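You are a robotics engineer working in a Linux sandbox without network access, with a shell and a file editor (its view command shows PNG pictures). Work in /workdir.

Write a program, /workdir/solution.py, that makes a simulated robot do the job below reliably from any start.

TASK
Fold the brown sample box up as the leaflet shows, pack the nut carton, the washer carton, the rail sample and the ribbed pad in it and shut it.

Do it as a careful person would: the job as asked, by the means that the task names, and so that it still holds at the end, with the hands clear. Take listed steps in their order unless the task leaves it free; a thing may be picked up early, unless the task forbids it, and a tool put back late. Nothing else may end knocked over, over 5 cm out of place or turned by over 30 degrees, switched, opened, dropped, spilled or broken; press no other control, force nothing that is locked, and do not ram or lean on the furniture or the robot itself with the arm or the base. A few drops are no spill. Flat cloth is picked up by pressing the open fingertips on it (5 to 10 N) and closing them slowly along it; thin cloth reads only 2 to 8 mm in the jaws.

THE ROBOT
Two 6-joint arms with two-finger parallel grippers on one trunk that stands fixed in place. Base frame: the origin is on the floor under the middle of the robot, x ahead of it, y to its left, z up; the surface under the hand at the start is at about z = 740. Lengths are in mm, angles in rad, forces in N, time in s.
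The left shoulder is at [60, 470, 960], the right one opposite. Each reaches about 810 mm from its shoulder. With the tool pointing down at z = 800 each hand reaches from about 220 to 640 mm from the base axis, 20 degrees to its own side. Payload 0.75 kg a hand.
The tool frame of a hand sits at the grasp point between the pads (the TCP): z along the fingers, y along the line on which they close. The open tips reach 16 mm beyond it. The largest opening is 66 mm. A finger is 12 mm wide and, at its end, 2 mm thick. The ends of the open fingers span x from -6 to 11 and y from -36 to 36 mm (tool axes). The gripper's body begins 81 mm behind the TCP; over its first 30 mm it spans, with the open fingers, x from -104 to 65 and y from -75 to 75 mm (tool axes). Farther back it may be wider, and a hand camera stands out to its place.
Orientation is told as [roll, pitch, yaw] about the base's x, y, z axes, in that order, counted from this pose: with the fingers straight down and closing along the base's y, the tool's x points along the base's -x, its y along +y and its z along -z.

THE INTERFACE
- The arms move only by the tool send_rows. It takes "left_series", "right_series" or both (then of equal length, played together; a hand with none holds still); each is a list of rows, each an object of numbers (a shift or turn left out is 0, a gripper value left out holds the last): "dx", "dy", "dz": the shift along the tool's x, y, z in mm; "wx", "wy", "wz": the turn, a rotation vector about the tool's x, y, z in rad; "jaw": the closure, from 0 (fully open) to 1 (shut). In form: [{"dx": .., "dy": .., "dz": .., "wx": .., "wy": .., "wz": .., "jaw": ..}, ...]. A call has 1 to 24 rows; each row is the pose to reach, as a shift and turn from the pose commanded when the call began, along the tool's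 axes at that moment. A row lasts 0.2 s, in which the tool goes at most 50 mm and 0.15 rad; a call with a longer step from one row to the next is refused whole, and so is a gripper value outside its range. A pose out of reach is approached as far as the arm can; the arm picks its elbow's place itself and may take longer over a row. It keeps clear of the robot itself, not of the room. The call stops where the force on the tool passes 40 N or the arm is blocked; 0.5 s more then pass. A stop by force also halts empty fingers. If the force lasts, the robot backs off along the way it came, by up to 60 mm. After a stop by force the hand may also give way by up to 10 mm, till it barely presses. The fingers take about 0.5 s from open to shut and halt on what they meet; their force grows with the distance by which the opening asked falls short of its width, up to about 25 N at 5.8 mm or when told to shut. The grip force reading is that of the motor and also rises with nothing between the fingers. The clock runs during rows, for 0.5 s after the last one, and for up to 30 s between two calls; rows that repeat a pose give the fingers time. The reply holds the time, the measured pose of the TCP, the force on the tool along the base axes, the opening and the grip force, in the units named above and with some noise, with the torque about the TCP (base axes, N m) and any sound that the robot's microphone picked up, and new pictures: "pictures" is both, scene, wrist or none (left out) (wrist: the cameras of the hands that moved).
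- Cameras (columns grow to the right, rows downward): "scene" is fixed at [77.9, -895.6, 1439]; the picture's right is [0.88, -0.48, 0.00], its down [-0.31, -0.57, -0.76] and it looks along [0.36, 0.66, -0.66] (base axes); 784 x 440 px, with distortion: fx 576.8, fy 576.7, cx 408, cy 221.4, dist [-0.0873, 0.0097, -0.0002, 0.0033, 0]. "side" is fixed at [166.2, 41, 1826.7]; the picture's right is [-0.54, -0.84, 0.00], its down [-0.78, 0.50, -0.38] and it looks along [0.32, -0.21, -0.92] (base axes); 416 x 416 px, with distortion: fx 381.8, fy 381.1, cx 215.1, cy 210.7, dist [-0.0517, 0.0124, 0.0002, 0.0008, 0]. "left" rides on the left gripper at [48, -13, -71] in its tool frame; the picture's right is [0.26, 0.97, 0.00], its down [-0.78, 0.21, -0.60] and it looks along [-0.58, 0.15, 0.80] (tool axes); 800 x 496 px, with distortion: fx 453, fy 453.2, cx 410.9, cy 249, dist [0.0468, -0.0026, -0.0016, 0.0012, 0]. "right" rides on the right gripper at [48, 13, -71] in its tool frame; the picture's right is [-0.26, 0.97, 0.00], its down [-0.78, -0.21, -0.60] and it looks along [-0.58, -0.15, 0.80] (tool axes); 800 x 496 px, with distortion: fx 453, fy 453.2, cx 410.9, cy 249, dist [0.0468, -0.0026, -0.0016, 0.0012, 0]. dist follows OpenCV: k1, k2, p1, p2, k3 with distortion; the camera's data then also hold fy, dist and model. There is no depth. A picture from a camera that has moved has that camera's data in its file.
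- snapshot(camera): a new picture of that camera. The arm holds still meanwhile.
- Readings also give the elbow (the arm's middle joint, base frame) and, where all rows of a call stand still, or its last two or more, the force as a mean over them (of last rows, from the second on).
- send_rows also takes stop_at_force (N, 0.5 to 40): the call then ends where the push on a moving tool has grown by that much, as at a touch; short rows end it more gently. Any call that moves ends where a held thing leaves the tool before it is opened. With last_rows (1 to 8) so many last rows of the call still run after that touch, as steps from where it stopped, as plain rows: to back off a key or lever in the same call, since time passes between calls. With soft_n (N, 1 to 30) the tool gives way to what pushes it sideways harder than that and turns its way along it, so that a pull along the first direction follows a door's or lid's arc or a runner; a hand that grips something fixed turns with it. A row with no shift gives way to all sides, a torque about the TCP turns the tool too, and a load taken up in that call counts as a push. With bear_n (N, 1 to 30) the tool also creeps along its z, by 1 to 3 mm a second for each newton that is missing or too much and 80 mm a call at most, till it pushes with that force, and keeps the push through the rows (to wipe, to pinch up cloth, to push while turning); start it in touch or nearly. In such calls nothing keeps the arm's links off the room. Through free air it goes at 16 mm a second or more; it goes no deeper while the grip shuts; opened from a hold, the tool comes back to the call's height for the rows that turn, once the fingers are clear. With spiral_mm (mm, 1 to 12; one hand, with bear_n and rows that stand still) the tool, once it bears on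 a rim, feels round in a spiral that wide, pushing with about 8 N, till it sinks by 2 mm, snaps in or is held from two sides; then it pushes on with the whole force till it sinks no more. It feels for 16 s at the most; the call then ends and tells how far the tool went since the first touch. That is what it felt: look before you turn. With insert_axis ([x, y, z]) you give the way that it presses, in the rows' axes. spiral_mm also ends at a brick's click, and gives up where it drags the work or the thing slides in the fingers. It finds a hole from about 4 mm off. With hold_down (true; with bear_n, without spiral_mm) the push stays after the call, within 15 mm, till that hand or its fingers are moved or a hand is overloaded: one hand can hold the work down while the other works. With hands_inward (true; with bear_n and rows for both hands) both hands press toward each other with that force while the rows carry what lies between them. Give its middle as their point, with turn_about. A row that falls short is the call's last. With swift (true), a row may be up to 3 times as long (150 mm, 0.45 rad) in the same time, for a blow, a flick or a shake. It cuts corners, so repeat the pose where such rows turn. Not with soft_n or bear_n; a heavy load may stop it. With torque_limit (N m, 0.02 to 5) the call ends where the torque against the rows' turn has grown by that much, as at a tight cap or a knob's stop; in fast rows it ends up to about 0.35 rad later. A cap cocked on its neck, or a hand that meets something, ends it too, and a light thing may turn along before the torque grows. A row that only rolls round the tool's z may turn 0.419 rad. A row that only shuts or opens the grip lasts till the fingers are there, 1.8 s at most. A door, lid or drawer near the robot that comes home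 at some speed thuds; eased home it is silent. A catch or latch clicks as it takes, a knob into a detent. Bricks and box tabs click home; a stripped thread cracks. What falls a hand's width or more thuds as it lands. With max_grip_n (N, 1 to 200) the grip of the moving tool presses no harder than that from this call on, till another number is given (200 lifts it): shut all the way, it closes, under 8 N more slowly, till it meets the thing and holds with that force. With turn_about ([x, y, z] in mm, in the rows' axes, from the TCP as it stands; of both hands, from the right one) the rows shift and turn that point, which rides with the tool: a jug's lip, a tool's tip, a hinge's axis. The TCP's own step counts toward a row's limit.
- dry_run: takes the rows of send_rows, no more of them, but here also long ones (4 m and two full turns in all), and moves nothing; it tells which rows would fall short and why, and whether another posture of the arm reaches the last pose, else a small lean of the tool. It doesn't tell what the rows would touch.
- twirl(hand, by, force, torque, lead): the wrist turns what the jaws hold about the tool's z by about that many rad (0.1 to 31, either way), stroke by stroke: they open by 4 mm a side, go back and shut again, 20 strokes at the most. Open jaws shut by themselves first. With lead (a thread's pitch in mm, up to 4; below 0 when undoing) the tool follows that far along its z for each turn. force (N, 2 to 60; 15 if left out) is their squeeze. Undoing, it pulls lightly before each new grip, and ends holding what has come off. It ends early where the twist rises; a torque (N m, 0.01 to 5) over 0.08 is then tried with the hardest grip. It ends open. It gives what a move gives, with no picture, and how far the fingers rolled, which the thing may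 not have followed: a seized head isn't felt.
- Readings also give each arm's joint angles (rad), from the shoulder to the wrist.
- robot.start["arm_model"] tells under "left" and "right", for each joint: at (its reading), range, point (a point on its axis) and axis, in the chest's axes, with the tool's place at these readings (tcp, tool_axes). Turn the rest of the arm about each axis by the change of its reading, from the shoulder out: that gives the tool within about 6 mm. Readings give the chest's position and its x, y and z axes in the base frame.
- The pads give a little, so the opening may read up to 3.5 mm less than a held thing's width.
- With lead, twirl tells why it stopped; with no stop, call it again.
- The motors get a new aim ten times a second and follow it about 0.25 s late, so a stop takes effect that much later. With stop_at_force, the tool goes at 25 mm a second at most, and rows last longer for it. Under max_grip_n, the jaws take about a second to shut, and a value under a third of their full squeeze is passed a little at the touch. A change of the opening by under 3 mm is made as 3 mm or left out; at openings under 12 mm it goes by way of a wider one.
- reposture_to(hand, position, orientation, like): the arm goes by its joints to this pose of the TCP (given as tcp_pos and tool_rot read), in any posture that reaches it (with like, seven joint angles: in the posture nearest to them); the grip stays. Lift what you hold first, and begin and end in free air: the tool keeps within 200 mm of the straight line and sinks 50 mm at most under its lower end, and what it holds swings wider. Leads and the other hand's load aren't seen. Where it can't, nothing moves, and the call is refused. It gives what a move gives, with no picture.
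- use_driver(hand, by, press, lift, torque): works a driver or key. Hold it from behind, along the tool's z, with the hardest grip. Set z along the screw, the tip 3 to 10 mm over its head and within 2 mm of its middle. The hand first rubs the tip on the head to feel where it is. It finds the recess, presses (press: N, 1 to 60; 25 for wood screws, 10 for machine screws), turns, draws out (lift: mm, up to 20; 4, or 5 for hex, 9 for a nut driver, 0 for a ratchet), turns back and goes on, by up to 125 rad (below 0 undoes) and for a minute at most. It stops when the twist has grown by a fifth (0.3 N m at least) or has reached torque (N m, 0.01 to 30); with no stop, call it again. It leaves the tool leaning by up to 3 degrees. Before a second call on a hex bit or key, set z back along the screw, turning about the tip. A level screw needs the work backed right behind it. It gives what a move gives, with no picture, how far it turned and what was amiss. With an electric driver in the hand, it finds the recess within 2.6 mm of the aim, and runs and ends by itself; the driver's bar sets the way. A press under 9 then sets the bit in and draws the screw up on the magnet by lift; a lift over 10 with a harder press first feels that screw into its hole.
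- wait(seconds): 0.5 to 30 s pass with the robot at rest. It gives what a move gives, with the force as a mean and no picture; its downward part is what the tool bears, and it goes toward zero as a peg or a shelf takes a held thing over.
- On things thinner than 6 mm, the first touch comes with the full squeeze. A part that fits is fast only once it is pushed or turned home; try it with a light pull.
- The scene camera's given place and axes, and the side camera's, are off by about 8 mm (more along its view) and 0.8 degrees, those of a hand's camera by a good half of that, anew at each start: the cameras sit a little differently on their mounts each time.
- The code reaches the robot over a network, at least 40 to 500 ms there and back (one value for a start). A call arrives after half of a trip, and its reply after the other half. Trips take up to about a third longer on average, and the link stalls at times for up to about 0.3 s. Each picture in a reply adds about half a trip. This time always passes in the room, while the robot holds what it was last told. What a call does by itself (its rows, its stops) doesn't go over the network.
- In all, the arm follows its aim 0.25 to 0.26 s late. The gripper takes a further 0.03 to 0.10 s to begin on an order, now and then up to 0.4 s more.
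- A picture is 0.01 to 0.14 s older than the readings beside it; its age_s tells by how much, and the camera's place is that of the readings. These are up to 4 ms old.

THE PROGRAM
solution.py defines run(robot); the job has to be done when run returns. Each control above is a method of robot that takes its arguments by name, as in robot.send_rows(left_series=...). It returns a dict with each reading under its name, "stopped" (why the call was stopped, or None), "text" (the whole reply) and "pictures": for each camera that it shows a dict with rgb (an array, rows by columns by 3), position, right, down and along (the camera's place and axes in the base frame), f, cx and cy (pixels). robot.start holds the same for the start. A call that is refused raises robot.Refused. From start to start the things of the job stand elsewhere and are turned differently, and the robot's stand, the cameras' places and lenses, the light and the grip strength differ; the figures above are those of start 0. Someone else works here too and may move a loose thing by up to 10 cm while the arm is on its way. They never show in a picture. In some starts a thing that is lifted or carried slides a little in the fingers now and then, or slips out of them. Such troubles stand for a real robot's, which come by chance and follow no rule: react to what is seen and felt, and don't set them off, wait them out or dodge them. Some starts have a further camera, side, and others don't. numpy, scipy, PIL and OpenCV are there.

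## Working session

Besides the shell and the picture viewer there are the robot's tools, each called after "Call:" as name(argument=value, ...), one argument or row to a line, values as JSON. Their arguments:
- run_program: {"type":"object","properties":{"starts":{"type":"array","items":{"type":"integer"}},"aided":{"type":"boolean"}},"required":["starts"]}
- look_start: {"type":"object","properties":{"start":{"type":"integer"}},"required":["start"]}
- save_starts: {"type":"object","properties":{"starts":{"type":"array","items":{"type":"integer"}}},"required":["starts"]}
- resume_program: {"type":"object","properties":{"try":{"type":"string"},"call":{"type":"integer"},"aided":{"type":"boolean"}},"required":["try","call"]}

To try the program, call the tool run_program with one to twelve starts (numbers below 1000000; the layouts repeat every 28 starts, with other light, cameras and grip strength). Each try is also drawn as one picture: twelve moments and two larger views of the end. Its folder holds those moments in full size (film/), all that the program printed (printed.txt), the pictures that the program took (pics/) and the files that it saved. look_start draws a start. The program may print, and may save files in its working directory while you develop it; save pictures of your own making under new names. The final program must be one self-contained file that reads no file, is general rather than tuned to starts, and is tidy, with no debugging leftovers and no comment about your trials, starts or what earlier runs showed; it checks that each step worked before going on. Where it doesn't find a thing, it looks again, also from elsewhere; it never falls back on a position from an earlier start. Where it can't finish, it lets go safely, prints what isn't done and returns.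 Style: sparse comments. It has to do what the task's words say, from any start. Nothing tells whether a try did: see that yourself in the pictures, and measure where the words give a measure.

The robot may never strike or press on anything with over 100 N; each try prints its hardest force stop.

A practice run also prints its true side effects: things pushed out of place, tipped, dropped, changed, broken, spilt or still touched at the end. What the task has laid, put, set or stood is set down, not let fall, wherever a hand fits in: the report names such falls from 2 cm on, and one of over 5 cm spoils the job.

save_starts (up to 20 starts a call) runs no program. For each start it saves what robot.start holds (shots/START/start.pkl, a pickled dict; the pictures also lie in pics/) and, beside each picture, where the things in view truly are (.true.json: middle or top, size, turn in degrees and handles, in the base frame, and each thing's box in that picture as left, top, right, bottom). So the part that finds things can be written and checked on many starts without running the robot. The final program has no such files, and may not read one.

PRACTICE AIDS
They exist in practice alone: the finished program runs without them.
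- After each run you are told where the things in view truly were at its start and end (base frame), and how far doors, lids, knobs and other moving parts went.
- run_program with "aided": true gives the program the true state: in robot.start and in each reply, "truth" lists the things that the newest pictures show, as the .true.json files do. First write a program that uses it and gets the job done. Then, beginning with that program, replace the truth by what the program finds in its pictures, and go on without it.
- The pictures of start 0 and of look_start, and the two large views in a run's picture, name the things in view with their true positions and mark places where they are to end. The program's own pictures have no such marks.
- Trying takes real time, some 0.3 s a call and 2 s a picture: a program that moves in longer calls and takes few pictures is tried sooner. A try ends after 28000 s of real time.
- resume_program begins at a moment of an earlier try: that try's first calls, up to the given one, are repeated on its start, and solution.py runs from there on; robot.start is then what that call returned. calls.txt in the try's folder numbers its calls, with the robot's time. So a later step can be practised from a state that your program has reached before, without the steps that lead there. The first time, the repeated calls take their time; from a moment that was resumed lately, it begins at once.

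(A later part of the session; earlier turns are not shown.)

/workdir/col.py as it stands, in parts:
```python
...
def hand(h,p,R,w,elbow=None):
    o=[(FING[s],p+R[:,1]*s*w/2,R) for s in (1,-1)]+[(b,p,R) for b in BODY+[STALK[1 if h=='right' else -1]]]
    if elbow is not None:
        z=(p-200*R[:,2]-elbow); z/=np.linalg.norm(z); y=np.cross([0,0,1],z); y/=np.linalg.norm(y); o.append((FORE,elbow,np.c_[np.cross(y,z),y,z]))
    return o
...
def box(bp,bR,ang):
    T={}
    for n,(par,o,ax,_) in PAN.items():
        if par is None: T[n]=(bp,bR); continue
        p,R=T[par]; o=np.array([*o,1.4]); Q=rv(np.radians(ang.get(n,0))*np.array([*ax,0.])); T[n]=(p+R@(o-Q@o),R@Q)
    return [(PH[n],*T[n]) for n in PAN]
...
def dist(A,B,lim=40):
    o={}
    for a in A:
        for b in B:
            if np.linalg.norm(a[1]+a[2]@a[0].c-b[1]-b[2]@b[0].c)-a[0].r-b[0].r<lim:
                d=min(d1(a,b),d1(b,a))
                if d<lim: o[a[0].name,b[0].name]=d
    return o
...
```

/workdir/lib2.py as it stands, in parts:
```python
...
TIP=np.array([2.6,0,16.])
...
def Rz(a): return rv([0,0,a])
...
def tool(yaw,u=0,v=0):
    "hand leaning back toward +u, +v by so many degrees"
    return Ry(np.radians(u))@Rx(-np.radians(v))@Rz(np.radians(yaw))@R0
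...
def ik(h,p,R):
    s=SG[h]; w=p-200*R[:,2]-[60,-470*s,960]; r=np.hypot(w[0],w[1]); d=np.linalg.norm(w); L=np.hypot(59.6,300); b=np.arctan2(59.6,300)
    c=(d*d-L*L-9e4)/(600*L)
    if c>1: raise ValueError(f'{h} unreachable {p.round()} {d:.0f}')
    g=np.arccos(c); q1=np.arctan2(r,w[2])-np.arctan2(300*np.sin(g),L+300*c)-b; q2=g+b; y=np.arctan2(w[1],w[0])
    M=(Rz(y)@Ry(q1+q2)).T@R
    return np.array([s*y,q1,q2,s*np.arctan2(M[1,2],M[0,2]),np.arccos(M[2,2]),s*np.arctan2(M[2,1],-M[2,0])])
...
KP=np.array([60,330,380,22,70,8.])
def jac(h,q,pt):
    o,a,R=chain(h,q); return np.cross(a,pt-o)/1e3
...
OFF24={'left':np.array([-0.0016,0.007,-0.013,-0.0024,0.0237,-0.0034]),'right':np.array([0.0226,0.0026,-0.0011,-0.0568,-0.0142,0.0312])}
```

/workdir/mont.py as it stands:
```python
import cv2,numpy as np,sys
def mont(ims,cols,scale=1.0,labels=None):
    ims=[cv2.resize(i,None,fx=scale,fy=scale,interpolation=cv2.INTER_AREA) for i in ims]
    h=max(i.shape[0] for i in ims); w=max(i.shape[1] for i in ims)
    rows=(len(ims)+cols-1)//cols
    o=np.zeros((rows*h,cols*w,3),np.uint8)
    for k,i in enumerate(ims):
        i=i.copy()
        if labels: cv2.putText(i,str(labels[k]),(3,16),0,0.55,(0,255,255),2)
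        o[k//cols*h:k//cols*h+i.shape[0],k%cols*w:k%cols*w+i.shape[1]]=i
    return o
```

```bash
cd /workdir; cat lib2.py; echo ------; cat exp.py
```

```text
import numpy as np, pickle, re
from scipy.spatial.transform import Rotation as Rot
R0=np.diag([-1.,1,-1])
KEYS=('dx','dy','dz','wx','wy','wz','jaw')
SG={'left':-1,'right':1}
TIP=np.array([2.6,0,16.])
FR=np.array([.0015,.016,.006,.002,.003,.003]); BIAS=np.array([0,.007,-.002,0,.003,0])
np.set_printoptions(suppress=True)
LOG=open('out.txt','w')
def say(*a): print(*a,file=LOG,flush=True)
def rv(w): return Rot.from_rotvec(w).as_matrix()
def lg(R): return Rot.from_matrix(R).as_rotvec()
def Rz(a): return rv([0,0,a])
def Ry(a): return rv([0,a,0])
def Rx(a): return rv([a,0,0])
def pose(r,h): return np.array(r[h+'_tcp_pos'],float), Rot.from_euler('xyz',r[h+'_tool_rot']).as_matrix()@R0
def tool(yaw,u=0,v=0):
    "hand leaning back toward +u, +v by so many degrees"
    return Ry(np.radians(u))@Rx(-np.radians(v))@Rz(np.radians(yaw))@R0
def chain(h,q):
    s=SG[h]; sh=np.array([60,-470*s,960.]); A0=Rz(s*q[0]); A=A0@Ry(q[1]); e=sh+A@[59.6,0,300]; B=A@Ry(q[2]); w=e+B@[0,0,300]; Cc=B@Rz(s*q[3]); R=Cc@Ry(q[4])@Rz(s*q[5])
    return np.array([sh,sh,e,w,w,w]),np.array([[0,0,s],A0[:,1],A0[:,1],s*B[:,2],Cc[:,1],s*R[:,2]]),R
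def fk(h,q):
    o,a,R=chain(h,q); return o[3]+200*R[:,2],R
def ik(h,p,R):
    s=SG[h]; w=p-200*R[:,2]-[60,-470*s,960]; r=np.hypot(w[0],w[1]); d=np.linalg.norm(w); L=np.hypot(59.6,300); b=np.arctan2(59.6,300)
    c=(d*d-L*L-9e4)/(600*L)
    if c>1: raise ValueError(f'{h} unreachable {p.round()} {d:.0f}')
    g=np.arccos(c); q1=np.arctan2(r,w[2])-np.arctan2(300*np.sin(g),L+300*c)-b; q2=g+b; y=np.arctan2(w[1],w[0])
    M=(Rz(y)@Ry(q1+q2)).T@R
    return np.array([s*y,q1,q2,s*np.arctan2(M[1,2],M[0,2]),np.arccos(M[2,2]),s*np.arctan2(M[2,1],-M[2,0])])
QLO=np.array([-3.05,-1.815,.3,-3.05,-1.83,-3.05])+.02; QHI=np.array([3.05,1.22,3.1,3.05,2.2,3.05])-.02
KP=np.array([60,330,380,22,70,8.])
def jac(h,q,pt):
    o,a,R=chain(h,q); return np.cross(a,pt-o)/1e3
def drop(R,f): return 4.3*abs(R[2,0])+(max(-2*f*R[2,1]-R[2,2]*-1.0,0) if f else 2*abs(R[2,1]))
def W(p=None,R=None,w=None,F=None,f=None): return dict(p=p,R=R,w=w,F=F,f=f)
class Bot:
    "all targets: box frame, tip point"
    def __init__(s,robot,off,box):
        s.robot=robot; s.r=robot.start; s.off=off; s.C={h:list(pose(s.r,h)) for h in SG}; s.log=[]
        s.w={h:float(np.clip(s.r[h+'_gripper_width'],0,66)) for h in SG}
        s.setbox(box); s.T={h:list(s.true(h)) for h in SG}; s.fr={h:np.zeros(6) for h in SG}; s.ang={}; s.F={h:np.zeros(3) for h in SG}; s.f={h:0 for h in SG}; s.exp={}
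    def setbox(s,box): s.bp=np.array([box[0],box[1],740.]); s.bR=Rz(np.radians(box[2]))
    def true(s,h):
        p,R=fk(h,ik(h,*pose(s.r,h))+s.off[h]); return p+R@TIP,R
    def where(s,h):
        f=s.f[h]; p,R=s.true(h); return s.bR.T@(p+R[:,1]*f*s.r[h+'_gripper_width']/2-s.bp-[0,0,drop(R,f)])
    def rec(s,r,tag=''):
        s.r=r; d={k:v for k,v in r.items() if k!='pictures'}; d['pictures']={c:{k:v for k,v in p.items() if k!='rgb'} for c,p in r.get('pictures',{}).items()}
        d['tag']=tag; d['C']={h:list(s.C[h]) for h in SG}; s.log.append(d)
        for l in r['text'].split('\n'):
            if l and not re.match(r'(stop|time_s|left_|right_|chest |taken|\w+ joints allow)',l): say('   !',l[:300])
        if r.get('stopped'): say('   STOP',r['stopped'][:90])
        if r.get('truth'):
            t=r['truth']; t=t['things'] if isinstance(t,dict) else t
            o=[]
            for x in t:
                n=x['name'][17:]
                if 'now' in x and abs(x['now']-s.ang.get(n,0))>0.9: o.append(f"{n}={x['now']:.0f}"); s.ang[n]=x['now']
                if x['name']=='brown sample box':
                    k=f"box {x['centre']} {x['yaw']} tilt {x['tilt']}"
                    if k!=s.ang.get('box'): o.append(k); s.ang['box']=k
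                    s.truebox=x
            say('      truth',', '.join(o))
    def snap(s,c='side'):
        r=s.robot.snapshot(camera=c); old=s.r; s.rec(r); s.r=old if 'left_tcp_pos' not in r else r
    def save(s): pickle.dump(s.log,open('log.pkl','wb'))
    def move(s,step=30,turn=0.12,tag='',hold=0,**kw):
        paths={h:kw.pop(h) for h in SG if h in kw}; quiet=[h for h in SG if h not in paths and s.F[h].any()]; paths.update({h:[W()] for h in quiet}); seq={}; tg={h:[(*s.T[h],s.w[h])] for h in SG}
        for h,ws in paths.items():
            p0,Ra=s.T[h]; w0=s.w[h]; out=[]; q0=ik(h,p0-Ra@TIP,Ra); tg[h]=[]
            for x in ws:
                R=Ra if x['R'] is None else s.bR@x['R']; w=w0 if x['w'] is None else x['w']; f=s.f[h]=s.f[h] if x['f'] is None else x['f']
                p=p0 if x['p'] is None else s.bp+s.bR@np.array(x['p'],float)-R[:,1]*f*w/2+[0,0,drop(R,f)]
                F0=s.F[h]; F1=s.F[h]=F0 if x['F'] is None else s.bR@np.array(x['F'],float)
                qa=ik(h,p0-Ra@TIP,Ra); qb=ik(h,p-R@TIP,R); a=lg(Ra.T@R); far=np.linalg.norm(a)>.8 or np.linalg.norm(p-p0)>150
                n=max(int(np.ceil(max(np.linalg.norm(p-p0)/step,np.linalg.norm(a)/turn,np.linalg.norm(F1-F0)/3,abs(w-w0)/25,np.abs(qb-qa).max()/turn*far))),1)
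                for k in range(1,n+1):
                    t=k/n; Rk=fk(h,qa+(qb-qa)*t)[1] if far else Ra@rv(a*t); pk=p0+(p-p0)*t; wk=w0+(w-w0)*t
                    q=ik(h,pk-Rk@TIP,Rk); s.fr[h]=np.clip(s.fr[h]+(q-q0)/.002,-1,1); q0=q
                    qc=q-s.off[h]+FR*s.fr[h]-BIAS+jac(h,q,pk+Rk[:,1]*f*wk/2)@(F0+(F1-F0)*t)/KP
                    if (qc<QLO).any() or (qc>QHI).any(): raise ValueError(f'{tag} {h} limit {qc.round(2)}')
                    out.append((*fk(h,qc),1-wk/66)); tg[h].append((pk,Rk,wk))
                p0,Ra,w0=p,R,w
            seq[h]=out; s.T[h]=[p0,Ra]; s.w[h]=w0
        n=max(map(len,seq.values()))+hold
        for h in seq: seq[h]+=[seq[h][-1]]*(n-len(seq[h]))
        if hasattr(type(s.robot),'check'): s.robot.check(s,tag,tg)
        pic=kw.pop('pictures','none')
        a=0
        while a<n:
            args={}
            for h in seq:
                p0,Ra=s.C[h]; args[h+'_series']=[dict(zip(KEYS,map(float,[*(Ra.T@(p-p0)),*lg(Ra.T@R),j]))) for p,R,j in seq[h][a:a+24]]
                p,R,j=seq[h][a:a+24][-1]; s.C[h]=[p,R]
            r=s.r=s.robot.send_rows(**args,**kw,pictures=pic if a+24>=n else 'none')
            if r['stopped'] or a+24>=n:
                for h in seq:
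                    if h in quiet: continue
                    p,R=s.true(h); say(f"{tag} t={r['time_s']} {h[0]} at {s.where(h).round(1)} lag {(s.bR.T@(p-s.T[h][0])).round(1)} {np.degrees(np.linalg.norm(lg(R@s.T[h][1].T))):.1f}deg F {(s.bR.T@r[h+'_ft_force']).round()} w {r[h+'_gripper_width']}")
            s.rec(r,tag)
            if 'out of reach' in r['text']: raise RuntimeError('reach')
            if r['stopped']:
                for h in SG: s.C[h]=list(pose(r,h))
                if 'held thing' not in r['stopped']: return r
                a=min(a+int(re.search(r'row (\d+)',r['stopped'])[1])-1,n-1)
            else: a+=24
        return r
OFF24={'left':np.array([-0.0016,0.007,-0.013,-0.0024,0.0237,-0.0034]),'right':np.array([0.0226,0.0026,-0.0011,-0.0568,-0.0142,0.0312])}
------
Z=np.array([0,0,1.])
def arcpt(o,n,a,r,Fr=0,Ft=0,**k):
    a=np.radians(a); e=n*np.cos(a)+Z*np.sin(a); t=Z*np.cos(a)-n*np.sin(a)
    return W(o+1.4*Z+r*e-1.4*t,F=Ft*t-Fr*e,**k)
def lift(b,h,o,n,L,R,f,top=60,P=10,M=2):
    g='left' if h=='right' else 'right'; o=np.array([*o,0.]); n=np.array([*n,0.]); Fh=b.bR.T@b.F[g]
    b.move(**{h:[W(o+n*(L+6)+Z*70,R,66,(0,0,0),f),W(o+n*(L+6)+Z*10)]},tag='near')
    b.move(**{h:[W(o+n*(L+4)),W(F=-3*Z)]},step=3,tag='down')
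    b.move(**{h:[W(o+n*L,F=-P*n-2*Z)],g:[W(F=Fh+.5*P*n)]},step=2,tag='push')
    for A in np.linspace(5,top,8).reshape(2,4): b.move(**{h:[arcpt(o,n,a,L,P,min(a/20,1)*M) for a in A]},step=L/12,tag='lift',pictures='wrist')
    b.move(**{h:[W(o+n*(L+7)+Z*L*np.sin(np.radians(top))*.85,F=(0,0,0))],g:[W(F=Fh)]},step=8,tag='back',pictures='wrist')
def side(b,s):
    n=np.array([s,0,0.]); R=tool(90,6*s,-22); o=np.array([96.3*s,-5,0])
    lift(b,'right',o[:2],n[:2],48.6,R,-s)
    o=np.array([96.3*s,-40,0]); nm=('right' if s>0 else 'left')+' side'; b.exp[nm]=28
    b.move(right=[W(o+n*u+Z*z) for u,z in ((56,30),(56,8),(46,8),(38,16),(24,28))],step=6,tag='under')
    b.exp[nm]=135
    b.move(right=[arcpt(o,n,a,36,0,3) for a in np.linspace(65,150,7)],step=6,tag='over',pictures='both')
    b.exp[nm]=165
    if s>0: b.move(right=[arcpt(o,n,156,37,0,4.5)],step=4,tag='over2',pictures='both')
    b.move(right=[W()],hold=20,tag='over wait',pictures='wrist'); b.rec(b.robot.wait(seconds=25)); b.snap('right')
    b.exp[nm]=76
    b.move(right=[arcpt(o,n,a,36) for a in np.linspace(150,70,5)]+[W(o+n*25+Z*75)],step=10,tag='off',pictures='both')
def ear(b,h,s,e,R,f):
    nm=('right' if s>0 else 'left')+(' back' if e>0 else ' front')+' ear'
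    o=np.array([100*s,73.3*e,0])
    def pt(a,r=42,z=13,F=0):
        a=np.radians(a); d=np.array([-s*np.sin(a),e*np.cos(a),0]); t=np.array([-s*np.cos(a),-e*np.sin(a),0]); return W(o+r*d+Z*z-t*4*abs(np.sin(a)),R,66,F*t,f)
    b.move(**{h:[pt(-40,47,70),pt(-40,47)]},tag='ear near')
    b.exp[nm]=45
    b.move(**{h:[pt(a,F=a/30) for a in np.linspace(0,45,4)]},step=7,tag='ear45',pictures='wrist')
    b.exp[nm]=90
    b.move(**{h:[pt(a,F=2) for a in np.linspace(60,90,3)]},step=7,tag='ear90',pictures='wrist')
    b.exp[nm]=130
    b.move(**{h:[pt(a,F=3) for a in np.linspace(105,135 if e<0 else 128,3)]},step=7,tag='ear',pictures='both'); b.rec(b.robot.wait(seconds=8)); b.snap(h)
    b.exp[nm]=72
    b.move(**{h:[pt(90),pt(50),pt(50,50,75)]},step=12,tag='ear off',pictures='both')
    if e>0: return
    b.move(**{h:[W((s*125,e*40,75)),W((s*125,e*40,30))]},tag='re near')
    b.move(**{h:[W((s*96,e*40,30),F=(-2*s,0,0))]},step=5,tag='re push',pictures='both')
    b.move(**{h:[W((s*115,e*40,30),F=(0,0,0)),W((s*115,e*40,75))]},step=8,tag='re off',pictures='both')
def hold(b,h,p,R,w,F=22):
    b.move(**{h:[W((*p,70),R,w,(0,0,0),0),W((*p,10))]},tag='hold over')
    b.move(**{h:[W((*p,3)),W(F=(0,0,-F))]},step=3,tag='hold')
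def curl(a,b_,c,back=0):
    d=lambda x:np.array([0,-np.cos(np.radians(x)),np.sin(np.radians(x))])
    return np.array([0,-76.6,1.4])+48*d(a)+6.9*d(a+b_)+(44.6-back)*d(a+b_+c)-1.4*d(a+b_+c+90)
def setexp(b,a,c): b.exp.update({'front wall':a,'wall top':c/2,'inner wall':c/2})
def front(b):
    n=np.array([0,-1.,0]); o=np.array([0,-76.6,0]); L=99.5; R=tool(0,0,-12); H=np.array([0,0,-26.])
    b.move(right=[W((0,-182,70),R,66,(0,0,0),-1),W((0,-182,10))],left=[W(F=(0,0,0)),W((0,20,12)),W((0,35,12),tool(90,0,35))],tag='near')
    b.move(right=[W((0,-180,0)),W(F=-3*Z)],left=[W((0,35,3)),W(F=H)],step=3,tag='down')
    b.move(right=[W(o+n*L,F=-10*n-2*Z)],left=[W(F=H+5*n)],step=2,tag='push')
    setexp(b,0,45)
    b.move(right=[arcpt(o+49.5*n,n,a,50,10,min(a/20,1)*1.5) for a in np.linspace(5,46,7)],step=4,tag='lift',pictures='wrist')
    setexp(b,0,15)
    b.move(right=[W((0,-183,30),F=(0,0,0)),W((0,-186,6),tool(0,0,-45)),W((0,-180,2)),W((0,-163,3))],left=[W(F=H)],step=8,tag='lift2',pictures='wrist')
    setexp(b,89,0)
    b.move(right=[arcpt(o,n,a,r,0,2) for a,r in ((10,86),(25,85),(40,84),(55,76),(70,72),(80,72),(90,72))],left=[W(F=H+2*n)],step=7,tag='up',pictures='both')
    o2=o+48*Z
    b.exp['wall top']=45
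    b.move(right=[arcpt(o2,n,a,23,fr,ft) for a,fr,ft in ((92,3,6),(110,3,8),(135,2,8))],left=[W(F=H+5*n)],step=3,tag='crease',pictures='wrist')
    b.exp['wall top']=90
    b.move(right=[arcpt(o2,n,a,24,0,ft) for a,ft in ((160,7),(185,7))],left=[W(F=H)],step=3,tag='crease2',pictures='both')
    b.exp['inner wall']=30
    b.move(right=[arcpt(o2,n,205,26,0,10,R=tool(0,0,-25))],step=3,tag='crease3',pictures='both'); b.rec(b.robot.wait(seconds=5))
    setexp(b,50,70)
    b.move(right=[arcpt(o2,n,a,25) for a in (180,150,120)]+[arcpt(o,n,a,r,R=tool(0,0,-45)) for a,r in ((80,68),(60,62),(35,55),(35,42))],step=8,tag='off',pictures='both')
    setexp(b,87,70)
    b.move(right=[arcpt(o,n,a,r,0,3,R=tool(0,0,-l)) for a,r,l in ((55,42,46),(65,42,48),(76,41,50),(87,40,50))],left=[W(F=H+2*n)],step=5,tag='up90',pictures='both')
    for c,z,lean,w,fv,fz in ((60,38,46,46,2,0),(90,30,28,44,1,2),(120,21,14,38,1,3),(145,14,4,30,1,2)):
        setexp(b,88,c); b.move(right=[W((0,-79.,z),tool(0,0,-lean),w,(0,fv,-fz))],step=4,turn=.07,tag=f'roll{c}',pictures='wrist')
    b.move(right=[W((0,-78.,11),tool(0,0,0),24,(0,0,0))],step=4,turn=.07,tag='roll160',pictures='wrist')
    setexp(b,90,180)
    b.move(right=[W((0,-72,12),w=10,F=(0,0,0),f=0),W(w=0)],left=[W(F=H)],step=5,tag='pinch',hold=3,pictures='both')
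    b.rec(b.robot.wait(seconds=5)); b.move(right=[W()],tag='waited',pictures='wrist')
    b.move(right=[W((0,-73,15),tool(0,0,-8),F=(0,0,3))],step=5,turn=.05,tag='ease',hold=3,pictures='both')
    b.move(right=[W((0,-73,12),tool(0,0,0),F=(0,0,0))],step=5,turn=.05,tag='ease2',hold=3,pictures='both')
    b.move(right=[W(F=(0,0,-10))],left=[W(F=(0,0,0)),W((0,35,75)),W((0,100,75),w=66)],tag='grip2',pictures='both')
def wing(b,s):
    n=np.array([s,0,0.]); R=tool(-90,3*s,22); o=np.array([92*s,185,0]); nm=('right' if s>0 else 'left')+' lid wing'
    lift(b,'left',o[:2],n[:2],39.6,R,s)
    o=np.array([92*s,218,0]); b.exp[nm]=28
    b.move(left=[W(o+n*u+Z*z) for u,z in ((46,26),(46,7),(38,7),(31,13),(19,23))],step=6,tag='under')
    b.exp[nm]=150
    b.move(left=[arcpt(o,n,a,29,0,3) for a in np.linspace(65,155,7)],step=5,tag='over',pictures='both'); b.rec(b.robot.wait(seconds=8)); b.snap('left')
    b.exp[nm]=93
    b.move(left=[arcpt(o,n,a,29) for a in np.linspace(140,80,4)]+[W(o+n*12+Z*65)],step=10,tag='off',pictures='both')
def back(b):
    ear(b,'left',1,1,tool(90,3,30),-1)
    ear(b,'left',-1,1,tool(90,-3,30),1)
    b.move(right=[W(w=30,F=(0,0,0))],hold=2,tag='open')
    b.move(right=[W((0,-73,90)),W((0,0,130),tool(-90,0,-20),50)],left=[W((-60,200,130),tool(0,0,20)),W((0,230,100),tool(-90,0,22),f=0)],tag='swap')
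    b.move(right=[W((0,155,90),tool(-90,0,-35))],tag='swap2')
    hold(b,'right',(0,155),tool(-90,0,-35),50,24)
    wing(b,1); wing(b,-1)
    n=np.array([0,1.,0]); o=np.array([0,267.6,0])
    b.move(left=[W((0,280,80),tool(0,0,12))],tag='to flap')
    lift(b,'left',o[:2],n[:2],39.3,tool(0,0,8),1)
    b.exp['lid flap']=28
    b.move(left=[W(o+n*46+Z*26,tool(0,0,22),30)]+[W(o+n*u+Z*z) for u,z in ((46,7),(36,7),(29,13),(19,23))],step=6,tag='under')
    b.exp['lid flap']=155
    b.move(left=[arcpt(o,n,a,29,0,4) for a in np.linspace(65,160,7)],step=5,tag='over',pictures='both'); b.rec(b.robot.wait(seconds=8)); b.snap('left')
    b.exp['lid flap']=95
    b.move(left=[arcpt(o,n,a,29) for a in np.linspace(140,80,4)]+[W((0,285,20),tool(0,0,30),66)],step=10,tag='off',pictures='both')
    b.move(right=[W(F=(0,0,0)),W((0,155,90)),W((0,10,90),tool(-90,0,-15))],tag='swap3')
    hold(b,'right',(0,0),tool(-90,0,-15),50,24)
    o=np.array([0,76.6,0])
    b.move(left=[W((0,276,0)),W(F=(0,0,-2))],step=4,tag='down')
    b.move(left=[W((0,269,0),F=(0,-8,-1))],right=[W(F=(0,4,-24))],step=3,tag='push',pictures='wrist')
    b.exp['back wall']=20
    b.move(left=[arcpt(o,n,a,192,p,1,R=tool(0,0,30+a*.6)) for a,p in ((2,8),(6,8),(12,7),(18,5),(24,3))],step=7,tag='raise',pictures='both')
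    b.exp['back wall']=88
    b.move(left=[arcpt(o,n,a,r,0,1) for a,r in ((32,184),(42,176),(54,172),(66,172),(78,172),(88,172))],right=[W(F=(0,0,-24))],step=10,tag='raise2',pictures='both')
    b.rec(b.robot.wait(seconds=20)); b.snap('side'); b.exp['back wall']=50
    b.move(left=[arcpt(o,n,a,172) for a in (78,65,52,40)],step=15,tag='release',pictures='both')
def shut(b):
    n=np.array([0,1.,0]); o=np.array([0,76.6,0]); o2=o+48*Z
    b.move(right=[W(F=(0,0,0)),W((0,0,80)),W((0,-76,80),tool(-90,0,-35),50),W((0,-76,56))],tag='front hold')
    b.move(right=[W((0,-75,50),F=(0,0,-18))],step=3,tag='front hold2')
    b.exp['back wall']=90
    b.move(left=[arcpt(o,n,a,172,0,1) for a in (52,66,78,90)],step=12,tag='shut0',pictures='both')
    b.exp['lid']=40
    b.move(left=[arcpt(o2,n,a,124,0,1.5) for a in (100,110,120,130)],step=10,tag='shut1',pictures='both')
    b.exp['lid']=60
    b.move(left=[arcpt(o2,n,a,124,0,1.5,R=tool(0,0,40),w=30) for a in (140,150)],step=8,tag='shut2',pictures='both')
    b.move(right=[W(F=(0,0,0)),W((0,-85,65)),W((0,-180,100))],tag='leave')
    b.exp['lid']=75
    b.move(left=[arcpt(o2,n,a,124,0,1.5) for a in (158,166)],step=5,tag='shut3',pictures='both')
    b.exp['lid']=90
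    b.move(left=[arcpt(o2,n,a,124,0,3) for a in (173,180)],step=5,tag='shut4',pictures='both')
    b.move(left=[arcpt(o2,n,181,124,0,10)],step=5,tag='shut5',pictures='both'); b.rec(b.robot.wait(seconds=20))
    b.move(left=[W(F=(0,0,0)),W((0,-40,110)),W((0,100,200))],step=10,tag='done',pictures='both')
def run(robot):
    b=Bot(robot,OFF24,(402,-45,-8.0))
    try:
        b.move(left=[W((-40,200,160),tool(90,0,20),66)],right=[W((60,-220,160),tool(90),66)],tag='go')
        hold(b,'left',(0,20),tool(90,0,32),50)
        side(b,1)
        b.move(right=[W((0,-90,75),f=0)],tag='cross')
        side(b,-1)
        ear(b,'right',-1,-1,tool(90,-3,-30),1)
        ear(b,'right',1,-1,tool(90,3,-30),-1)
        front(b)
        back(b)
        shut(b)
        b.snap('side')
    finally: b.save()
```

```bash
cd /workdir; cat fake.py; echo ------; cat col.py; echo -----; cat last.sh; echo ----; cat show.py; ls
```

```text
import pickle,sys,numpy as np,runpy,os,cv2
import col
G=runpy.run_path('solution.py'); pose,rv,Rot,R0,SG,TIP=[G[k] for k in 'pose rv Rot R0 SG TIP'.split()]
SHOW=sys.argv[2:]; ims=[]
class Fake:
    def __init__(s,st):
        s.start=pickle.load(open(f'/workdir/shots/{st}/start.pkl','rb')); s.C={h:pose(s.start,h) for h in SG}; s.r=dict(s.start); s.r['pictures']={}; s.r['text']=''
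    def check(s,b,tag,tg):
        n=max(map(len,tg.values())); res={}; B=col.box(b.bp,b.bR,b.exp)
        def put(d,pre,lim):
            for k,v in d.items():
                k=pre+(k if isinstance(k,str) else '/'.join(k))
                if v<lim: res[k]=min(v,res.get(k,99))
        for i in sorted(set(list(range(0,n,2))+[n-1])):
            H={}
            for h in SG:
                p,R,w=tg[h][min(i,len(tg[h])-1)]; p=p-R@TIP; H[h]=col.hand(h,p,R,w,G['chain'](h,G['ik'](h,p,R))[0][2])
                if i<len(tg[h]):
                    put(col.dist(H[h],[(col.PLAT,np.zeros(3),np.eye(3))]),h[0]+':',20); put(col.low(H[h][2:]),h[0]+':low ',30); put(col.dist(H[h][2:],B),h[0]+':',12)
                    if i==n-1: put(col.dist(H[h][:2],B[1:]),h[0]+':',4)
            put(col.dist(H['left'],H['right']),'LR:',22)
        if res: print(tag,' '.join(f'{k}={v:.0f}' for k,v in sorted(res.items(),key=lambda x:x[1])[:7]))
        if tag in SHOW:
            g=[(B,(120,180,230)),(H['left'],(230,150,130)),(H['right'],(140,220,140))]; a=np.degrees(np.arctan2(b.bR[1,0],b.bR[0,0]))
            im=np.hstack([col.draw(g,b.bp+[0,0,z],a+az,el,1.0) for az,el,z in ((0,0,130),(-90,0,130),(-40,30,60))]); cv2.putText(im,tag,(5,20),0,.6,(0,0,255),2); ims.append(im)
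    def send_rows(s,**k):
        r=dict(s.r)
        for h in SG:
            if h+'_series' in k:
                a=np.array([[0]*6]+[[w[x] for x in ('dx','dy','dz','wx','wy','wz')] for w in k[h+'_series']],float); Q=Rot.from_rotvec(a[:,3:])
                if np.linalg.norm(np.diff(a[:,:3],axis=0),axis=1).max()>50 or (Q[:-1].inv()*Q[1:]).magnitude().max()>.15: print('TOO LONG ROW',h,np.linalg.norm(np.diff(a[:,:3],axis=0),axis=1).max(),(Q[:-1].inv()*Q[1:]).magnitude().max())
                w=k[h+'_series'][-1]; p,R=s.C[h]; s.C[h]=p,R=p+R@[w['dx'],w['dy'],w['dz']],R@rv([w['wx'],w['wy'],w['wz']])
                r[h+'_tcp_pos']=p; r[h+'_tool_rot']=Rot.from_matrix(R@R0).as_euler('xyz'); r[h+'_gripper_width']=66*(1-w['jaw'])
        s.r=r; return r
    def __getattr__(s,n): return lambda **k:s.r
try: G['run'](Fake(int(sys.argv[1])))
finally:
    if ims: cv2.imwrite('v/m.png',np.vstack(ims))
------
import numpy as np, cv2, itertools
from scipy.spatial import ConvexHull
from scipy.spatial.transform import Rotation as Rot
def rv(w): return Rot.from_rotvec(w).as_matrix()
class Hull:
    def __init__(s,name,V,sp=5):
        s.name=name; s.V=V=np.array(V,float); h=ConvexHull(V); E=np.unique(h.equations.round(6),axis=0); s.E=E
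        on=np.abs(V@E[:,:3].T+E[:,3])<1e-3; s.faces=[]; pts=[]
        for k in range(len(E)):
            i=np.where(on[:,k])[0]; c=V[i].mean(0); a=V[i[0]]-c; b=np.cross(E[k,:3],a); i=i[np.argsort(np.arctan2((V[i]-c)@b,(V[i]-c)@a))]; s.faces.append(i)
            for m,n in zip(i,np.roll(i,1)):
                if m<n: pts.append(np.linspace(V[m],V[n],int(np.linalg.norm(V[m]-V[n])/sp)+2))
        s.P=np.vstack(pts); s.c=V.mean(0); s.r=np.linalg.norm(V-s.c,axis=1).max()
def bx(x,y,z): return list(itertools.product(x,y,z))
def finger(sg): return Hull('finger'+'+-'[sg<0],[(x,sg*y,z) for z,xs,ys in((16,(-1.6,6.8),(0,.3)),(15,(-2,8.4),(.1,2.2)),(-20,(-15,15),(3.5,18)),(-40,(-21,20),(5,25)),(-68,(-27,26),(6,26))) for x in xs for y in ys],3)
FING={1:finger(1),-1:finger(-1)}
BODY=[Hull('rail',bx((-34,24),(-75,75),(-110,-68))),Hull('mount',bx((-112,-60),(-23,23),(-138,-88))),Hull('bracket',bx((-60,-30),(-18,18),(-130,-92))),Hull('wrist',bx((-35,35),(-30,30),(-230,-110)))]
STALK={s:Hull('stalk',bx((24,65),(13*s-10,13*s+10),(-100,-68))) for s in (1,-1)}
FORE=Hull('fore',bx((-32,32),(-32,32),(-20,320)),10)
PLAT=Hull('platform',bx((-200,180),(-700,700),(600,833)),15)
def hand(h,p,R,w,elbow=None):
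    o=[(FING[s],p+R[:,1]*s*w/2,R) for s in (1,-1)]+[(b,p,R) for b in BODY+[STALK[1 if h=='right' else -1]]]
    if elbow is not None:
        z=(p-200*R[:,2]-elbow); z/=np.linalg.norm(z); y=np.cross([0,0,1],z); y/=np.linalg.norm(y); o.append((FORE,elbow,np.c_[np.cross(y,z),y,z]))
    return o
def rect(u0,u1,v0,v1): return [(u0,v0),(u1,v0),(u1,v1),(u0,v1)]
PAN={'floor':(None,None,None,rect(-96.3,96.3,-76.6,76.6)),
 'front wall':('floor',(0,-76.6),(-1,0),rect(-93,93,-124.6,-76.6)),'wall top':('front wall',(0,-124.6),(-1,0),rect(-93,93,-131.5,-124.6)),'inner wall':('wall top',(0,-131.5),(-1,0),rect(-92,92,-176.1,-131.5)),
 'back wall':('floor',(0,76.6),(1,0),rect(-92,92,76.6,124.5)),'lid':('back wall',(0,124.5),(1,0),rect(-92,92,124.5,267.6)),'lid flap':('lid',(0,267.6),(1,0),[(-86.9,267.6),(86.9,267.6),(75.2,306.9),(-75.2,306.9)])}
for n,s in (('right',1),('left',-1)):
    m=lambda P:[(s*u,v) for u,v in P]
    PAN[n+' side']=('floor',(96.3*s,0),(0,-s),m(rect(96.3,144.9,-73.3,73.3)))
    PAN[n+' front ear']=(n+' side',(0,-73.3),(-1,0),m([(99.5,-73.3),(143,-73.3),(143,-111.8),(133,-131.8),(99.5,-131.8)]))
    PAN[n+' back ear']=(n+' side',(0,73.3),(1,0),m([(99.4,73.3),(142.4,73.3),(142.4,108.7),(132.4,128.6),(99.4,128.6)]))
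    PAN[n+' lid wing']=('lid',(92*s,0),(0,-s),m([(91.9,130.5),(104.6,135),(117.4,148.2),(131.6,174.1),(131.6,245.2),(92.4,260.6)]))
PH={n:Hull(n,[(u,v,z) for u,v in P[3] for z in (0,3)]) for n,P in PAN.items()}
def box(bp,bR,ang):
    T={}
    for n,(par,o,ax,_) in PAN.items():
        if par is None: T[n]=(bp,bR); continue
        p,R=T[par]; o=np.array([*o,1.4]); Q=rv(np.radians(ang.get(n,0))*np.array([*ax,0.])); T[n]=(p+R@(o-Q@o),R@Q)
    return [(PH[n],*T[n]) for n in PAN]
def d1(a,b):
    P=(a[0].P@a[2].T+a[1]-b[1])@b[2]; return (P@b[0].E[:,:3].T+b[0].E[:,3]).max(1).min()
def dist(A,B,lim=40):
    o={}
    for a in A:
        for b in B:
            if np.linalg.norm(a[1]+a[2]@a[0].c-b[1]-b[2]@b[0].c)-a[0].r-b[0].r<lim:
                d=min(d1(a,b),d1(b,a))
                if d<lim: o[a[0].name,b[0].name]=d
    return o
def low(A): return {a[0].name:(a[0].V@a[2][2]+a[1][2]).min()-740 for a in A}
def draw(groups,c,az,el,sc=1.3,size=(460,400)):
    a,e=np.radians([az,el]); d=-np.array([np.cos(e)*np.cos(a),np.cos(e)*np.sin(a),np.sin(e)]); r=np.array([-np.sin(a),np.cos(a),0]); dn=np.cross(d,r)
    im=np.full((size[1],size[0],3),255,np.uint8); zb=np.full(im.shape[:2],1e9); Y,X=np.mgrid[:size[1],:size[0]]
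    for G,col in groups:
        for H,p,R in G:
            V=H.V@R.T+p-c; U=np.c_[V@r*sc+size[0]/2,V@dn*sc+size[1]/2]
            for E,f in zip(H.E,H.faces):
                n=R@E[:3]
                if n@d>-1e-3: continue
                m=np.zeros(im.shape[:2],np.uint8); q=U[f].round().astype(np.int32); cv2.fillConvexPoly(m,q,1); cv2.polylines(m,[q],True,2)
                z=(n@V[f[0]]-(X-size[0]/2)/sc*(n@r)-(Y-size[1]/2)/sc*(n@dn))/(n@d); z=np.clip(z,(V[f]@d).min(),(V[f]@d).max()); k=(m>0)&(z<zb+.5)
                zb[k]=z[k]; im[k]=np.array(col)*(.55-.45*n@d); im[k&(m==2)]=np.array(col)*.4
    return im
-----
d=$(ls -d runs/* | tail -1); echo $d; grep -v -E "truth $|^ t=|^K " $d/out.txt; ls $d/pics | grep png | sed 's/.png//' | tr '\n' ' '
----
import sys,glob
from mont import *
d=sorted(glob.glob('runs/*'))[-1] if sys.argv[1]=='-' else glob.glob(f'runs/{sys.argv[1]}*')[0]
cols=int(sys.argv[2]); sc=float(sys.argv[3]); ims=[]
for x in sys.argv[4:]:
    im=cv2.imread(glob.glob(f'{d}/pics/{x}*.png')[0])
    if 'sc' not in x and 'si' not in x: im=im[::-1,::-1]
    ims.append((255*(im/255)**.8).astype(np.uint8))
cv2.imwrite('v/m.png',mont(ims,cols,sc,sys.argv[4:]))
cal.pkl
col.py
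exp.py
exp_a.py
fake.py
fitcal.py
fitcal2.py
fitcal3.py
fitfing.py
fitout.py
geo0.py
kfit.py
kin.py
lag.py
lag2.py
last.sh
lib0.py
lib1.py
lib2.py
log.pkl
mont.py
out.txt
pics
runs
scan1.py
shots
show.py
solution.py
start0
util.py
v
```

```bash
cd /workdir; sed -i "s/W((0,155,90),tool(-90,0,-35))\],tag='swap2'/W((0,168,90),tool(-90,0,-30),30)],tag='swap2'/; s/hold(b,'right',(0,155),tool(-90,0,-35),50,24)/hold(b,'right',(0,168),tool(-90,0,-30),30,24)/; s/W((0,155,90)),W((0,10,90)/W((0,168,90)),W((0,10,90)/" exp.py; cat lib2.py exp.py > solution.py; python3 fake.py 24 2>&1 | tail -50
```

```text
ear r:finger+/left front ear=-5
re push r:finger+/left side=-3
ear45 r:finger-/right front ear=-1
ear90 r:finger-/right front ear=-1
ear r:finger-/right front ear=-5
re push r:finger-/right side=-3
down l:low mount=25
push r:finger-/inner wall=0 l:low mount=25
lift r:finger-/inner wall=0 l:low mount=25
lift2 r:finger-/inner wall=-1 l:low mount=25
up r:finger-/inner wall=-1 l:low mount=25
crease r:finger-/inner wall=-1 l:low mount=25
crease2 r:finger-/inner wall=-1 r:finger-/wall top=3 l:low mount=25
crease3 r:finger-/inner wall=-1 r:finger-/wall top=1 LR:stalk/finger+=18 l:low mount=25
off LR:stalk/finger+=17 l:low mount=25
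up90 r:finger-/front wall=-0 l:low mount=25
roll60 r:finger+/inner wall=-1 r:finger-/front wall=-0 l:low mount=25
roll90 r:finger+/inner wall=-1 r:finger-/front wall=-0 l:low mount=25
roll120 r:finger+/inner wall=-1 r:finger-/front wall=0 l:low mount=25
roll145 r:finger+/inner wall=-1 r:finger-/front wall=1 LR:stalk/rail=20 l:low mount=25
roll160 r:finger+/inner wall=-1 r:finger-/front wall=-0 r:finger-/wall top=2 LR:stalk/rail=18 l:low mount=25
pinch r:finger-/front wall=-3 r:finger-/wall top=-2 r:finger+/inner wall=-1 r:finger+/wall top=0 r:finger-/inner wall=1 r:finger+/front wall=3 LR:stalk/rail=19
waited r:finger-/front wall=-3 r:finger-/wall top=-2 r:finger+/inner wall=-1 r:finger+/wall top=0 r:finger-/inner wall=1 r:finger+/front wall=3 LR:stalk/rail=21
ease r:finger+/inner wall=-7 r:finger+/wall top=-6 r:finger-/front wall=-1 r:finger+/front wall=-0 r:finger-/inner wall=2 r:finger-/wall top=3 l:low mount=25
ease2 r:finger-/front wall=-2 r:finger+/inner wall=-2 r:finger-/wall top=-1 r:finger+/wall top=-1 r:finger-/inner wall=2 r:finger+/front wall=2 LR:stalk/rail=22
grip2 LR:stalk/rail=22 l:low mount=25
ear45 l:finger-/right back ear=-1
ear90 l:finger-/right back ear=-1
ear l:finger-/right back ear=-1
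ear45 l:finger+/left back ear=-1
ear90 l:finger+/left back ear=-1
ear l:finger+/left back ear=-1
swap2 LR:mount/stalk=12
Traceback (most recent call last):
  File "/workdir/fake.py", line 36, in <module>
    try: G['run'](Fake(int(sys.argv[1])))
         ~~~~~~~~^^^^^^^^^^^^^^^^^^^^^^^^
  File "solution.py", line 255, in run
    back(b)
    ~~~~^^^
  File "solution.py", line 205, in back
    hold(b,'right',(0,168),tool(-90,0,-30),30,24)
    ~~~~^^^^^^^^^^^^^^^^^^^^^^^^^^^^^^^^^^^^^^^^^
  File "solution.py", line 153, in hold
    b.move(**{h:[W((*p,70),R,w,(0,0,0),0),W((*p,10))]},tag='hold over')
    ~~~~~~^^^^^^^^^^^^^^^^^^^^^^^^^^^^^^^^^^^^^^^^^^^^^^^^^^^^^^^^^^^^^
  File "solution.py", line 83, in move
    if (qc<QLO).any() or (qc>QHI).any(): raise ValueError(f'{tag} {h} limit {qc.round(2)}')
                                         ^^^^^^^^^^^^^^^^^^^^^^^^^^^^^^^^^^^^^^^^^^^^^^^^^^
ValueError: hold over right limit [0.92 1.24 0.55 0.36 0.91 2.49]
```

```bash
cd /workdir; cat > /tmp/sc.py <<'E'
import sys; sys.path.insert(0,'/workdir')
exec(open('/workdir/lib2.py').read().replace("open('out.txt','w')","None"))
import col
bp=np.array([402,-45,740.]); bR=Rz(np.radians(-8))
ang={'left side':90,'right side':90,'front wall':90,'wall top':90,'inner wall':90,'left front ear':90,'right front ear':90,'left back ear':92,'right back ear':92}
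B=col.box(bp,bR,ang)
for yaw in (-90,90):
  for v in (145,155,165):
    for lean in (25,30,35,40):
      R=bR@tool(yaw,0,-lean); p=bp+bR@np.array([0,v,3.])
      try:
        q=ik('right',p-R@TIP,R); qc=q-OFF24['right']+jac('right',q,p)@np.array([0,0,-24.])/KP
        d=col.dist(col.hand('right',p-R@TIP,R,50),B[1:]); d={k:x for k,x in d.items() if 'lid' not in k[1] and 'back wall' not in k[1]}
        k=min(d,key=d.get); print(yaw,v,lean,qc.round(2),k,round(d[k]))
      except ValueError as e: print(yaw,v,lean,e)
E
python3 /tmp/sc.py
```

```text
-90 145 25 [0.92 1.24 0.67 0.26 0.97 2.5 ] ('rail', 'left back ear') 12
-90 145 30 [0.9  1.17 0.85 0.36 0.81 2.4 ] ('rail', 'left back ear') 8
-90 145 35 [0.89 1.12 0.97 0.5  0.68 2.25] ('rail', 'right back ear') 4
-90 145 40 [0.87 1.1  1.07 0.7  0.57 2.05] ('finger+', 'right back ear') 2
-90 155 25 [0.92 1.31 0.51 0.25 1.05 2.54] ('rail', 'right back ear') 16
-90 155 30 [0.91 1.22 0.74 0.34 0.86 2.43] ('rail', 'right back ear') 10
-90 155 35 [0.9  1.16 0.89 0.47 0.71 2.3 ] ('rail', 'right back ear') 3
-90 155 40 [0.88 1.13 1.   0.65 0.59 2.11] ('rail', 'left back ear') -2
-90 165 25 right unreachable [424. 109. 756.] 608
-90 165 30 [0.92 1.28 0.62 0.31 0.92 2.47] ('rail', 'left back ear') 15
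-90 165 35 [0.91 1.21 0.8  0.44 0.75 2.34] ('rail', 'right back ear') 10
-90 165 40 [0.89 1.17 0.92 0.6  0.62 2.17] ('rail', 'right back ear') 3
90 145 25 [ 0.92  1.26  0.61  0.26  1.01 -0.62] ('finger+', 'left back ear') 20
90 145 30 [ 0.91  1.18  0.8   0.35  0.83 -0.73] ('finger+', 'left back ear') 15
90 145 35 [ 0.89  1.13  0.94  0.48  0.69 -0.87] ('finger-', 'right back ear') 11
90 145 40 [ 0.88  1.1   1.05  0.67  0.58 -1.06] ('rail', 'left back ear') 4
90 155 25 [ 0.93  1.37  0.4   0.24  1.11 -0.58] ('stalk', 'left back ear') 18
90 155 30 [ 0.91  1.24  0.69  0.33  0.88 -0.69] ('stalk', 'left back ear') 18
90 155 35 [ 0.9   1.17  0.86  0.45  0.73 -0.82] ('finger-', 'right back ear') 15
90 155 40 [ 0.89  1.14  0.97  0.63  0.61 -1.01] ('rail', 'right back ear') 10
90 165 25 right unreachable [424. 114. 759.] 612
90 165 30 [ 0.92  1.31  0.55  0.31  0.95 -0.65] ('stalk', 'left back ear') 18
90 165 35 [ 0.91  1.22  0.76  0.42  0.77 -0.78] ('stalk', 'left back ear') 18
90 165 40 [ 0.9   1.18  0.89  0.59  0.64 -0.95] ('rail', 'right back ear') 15
```

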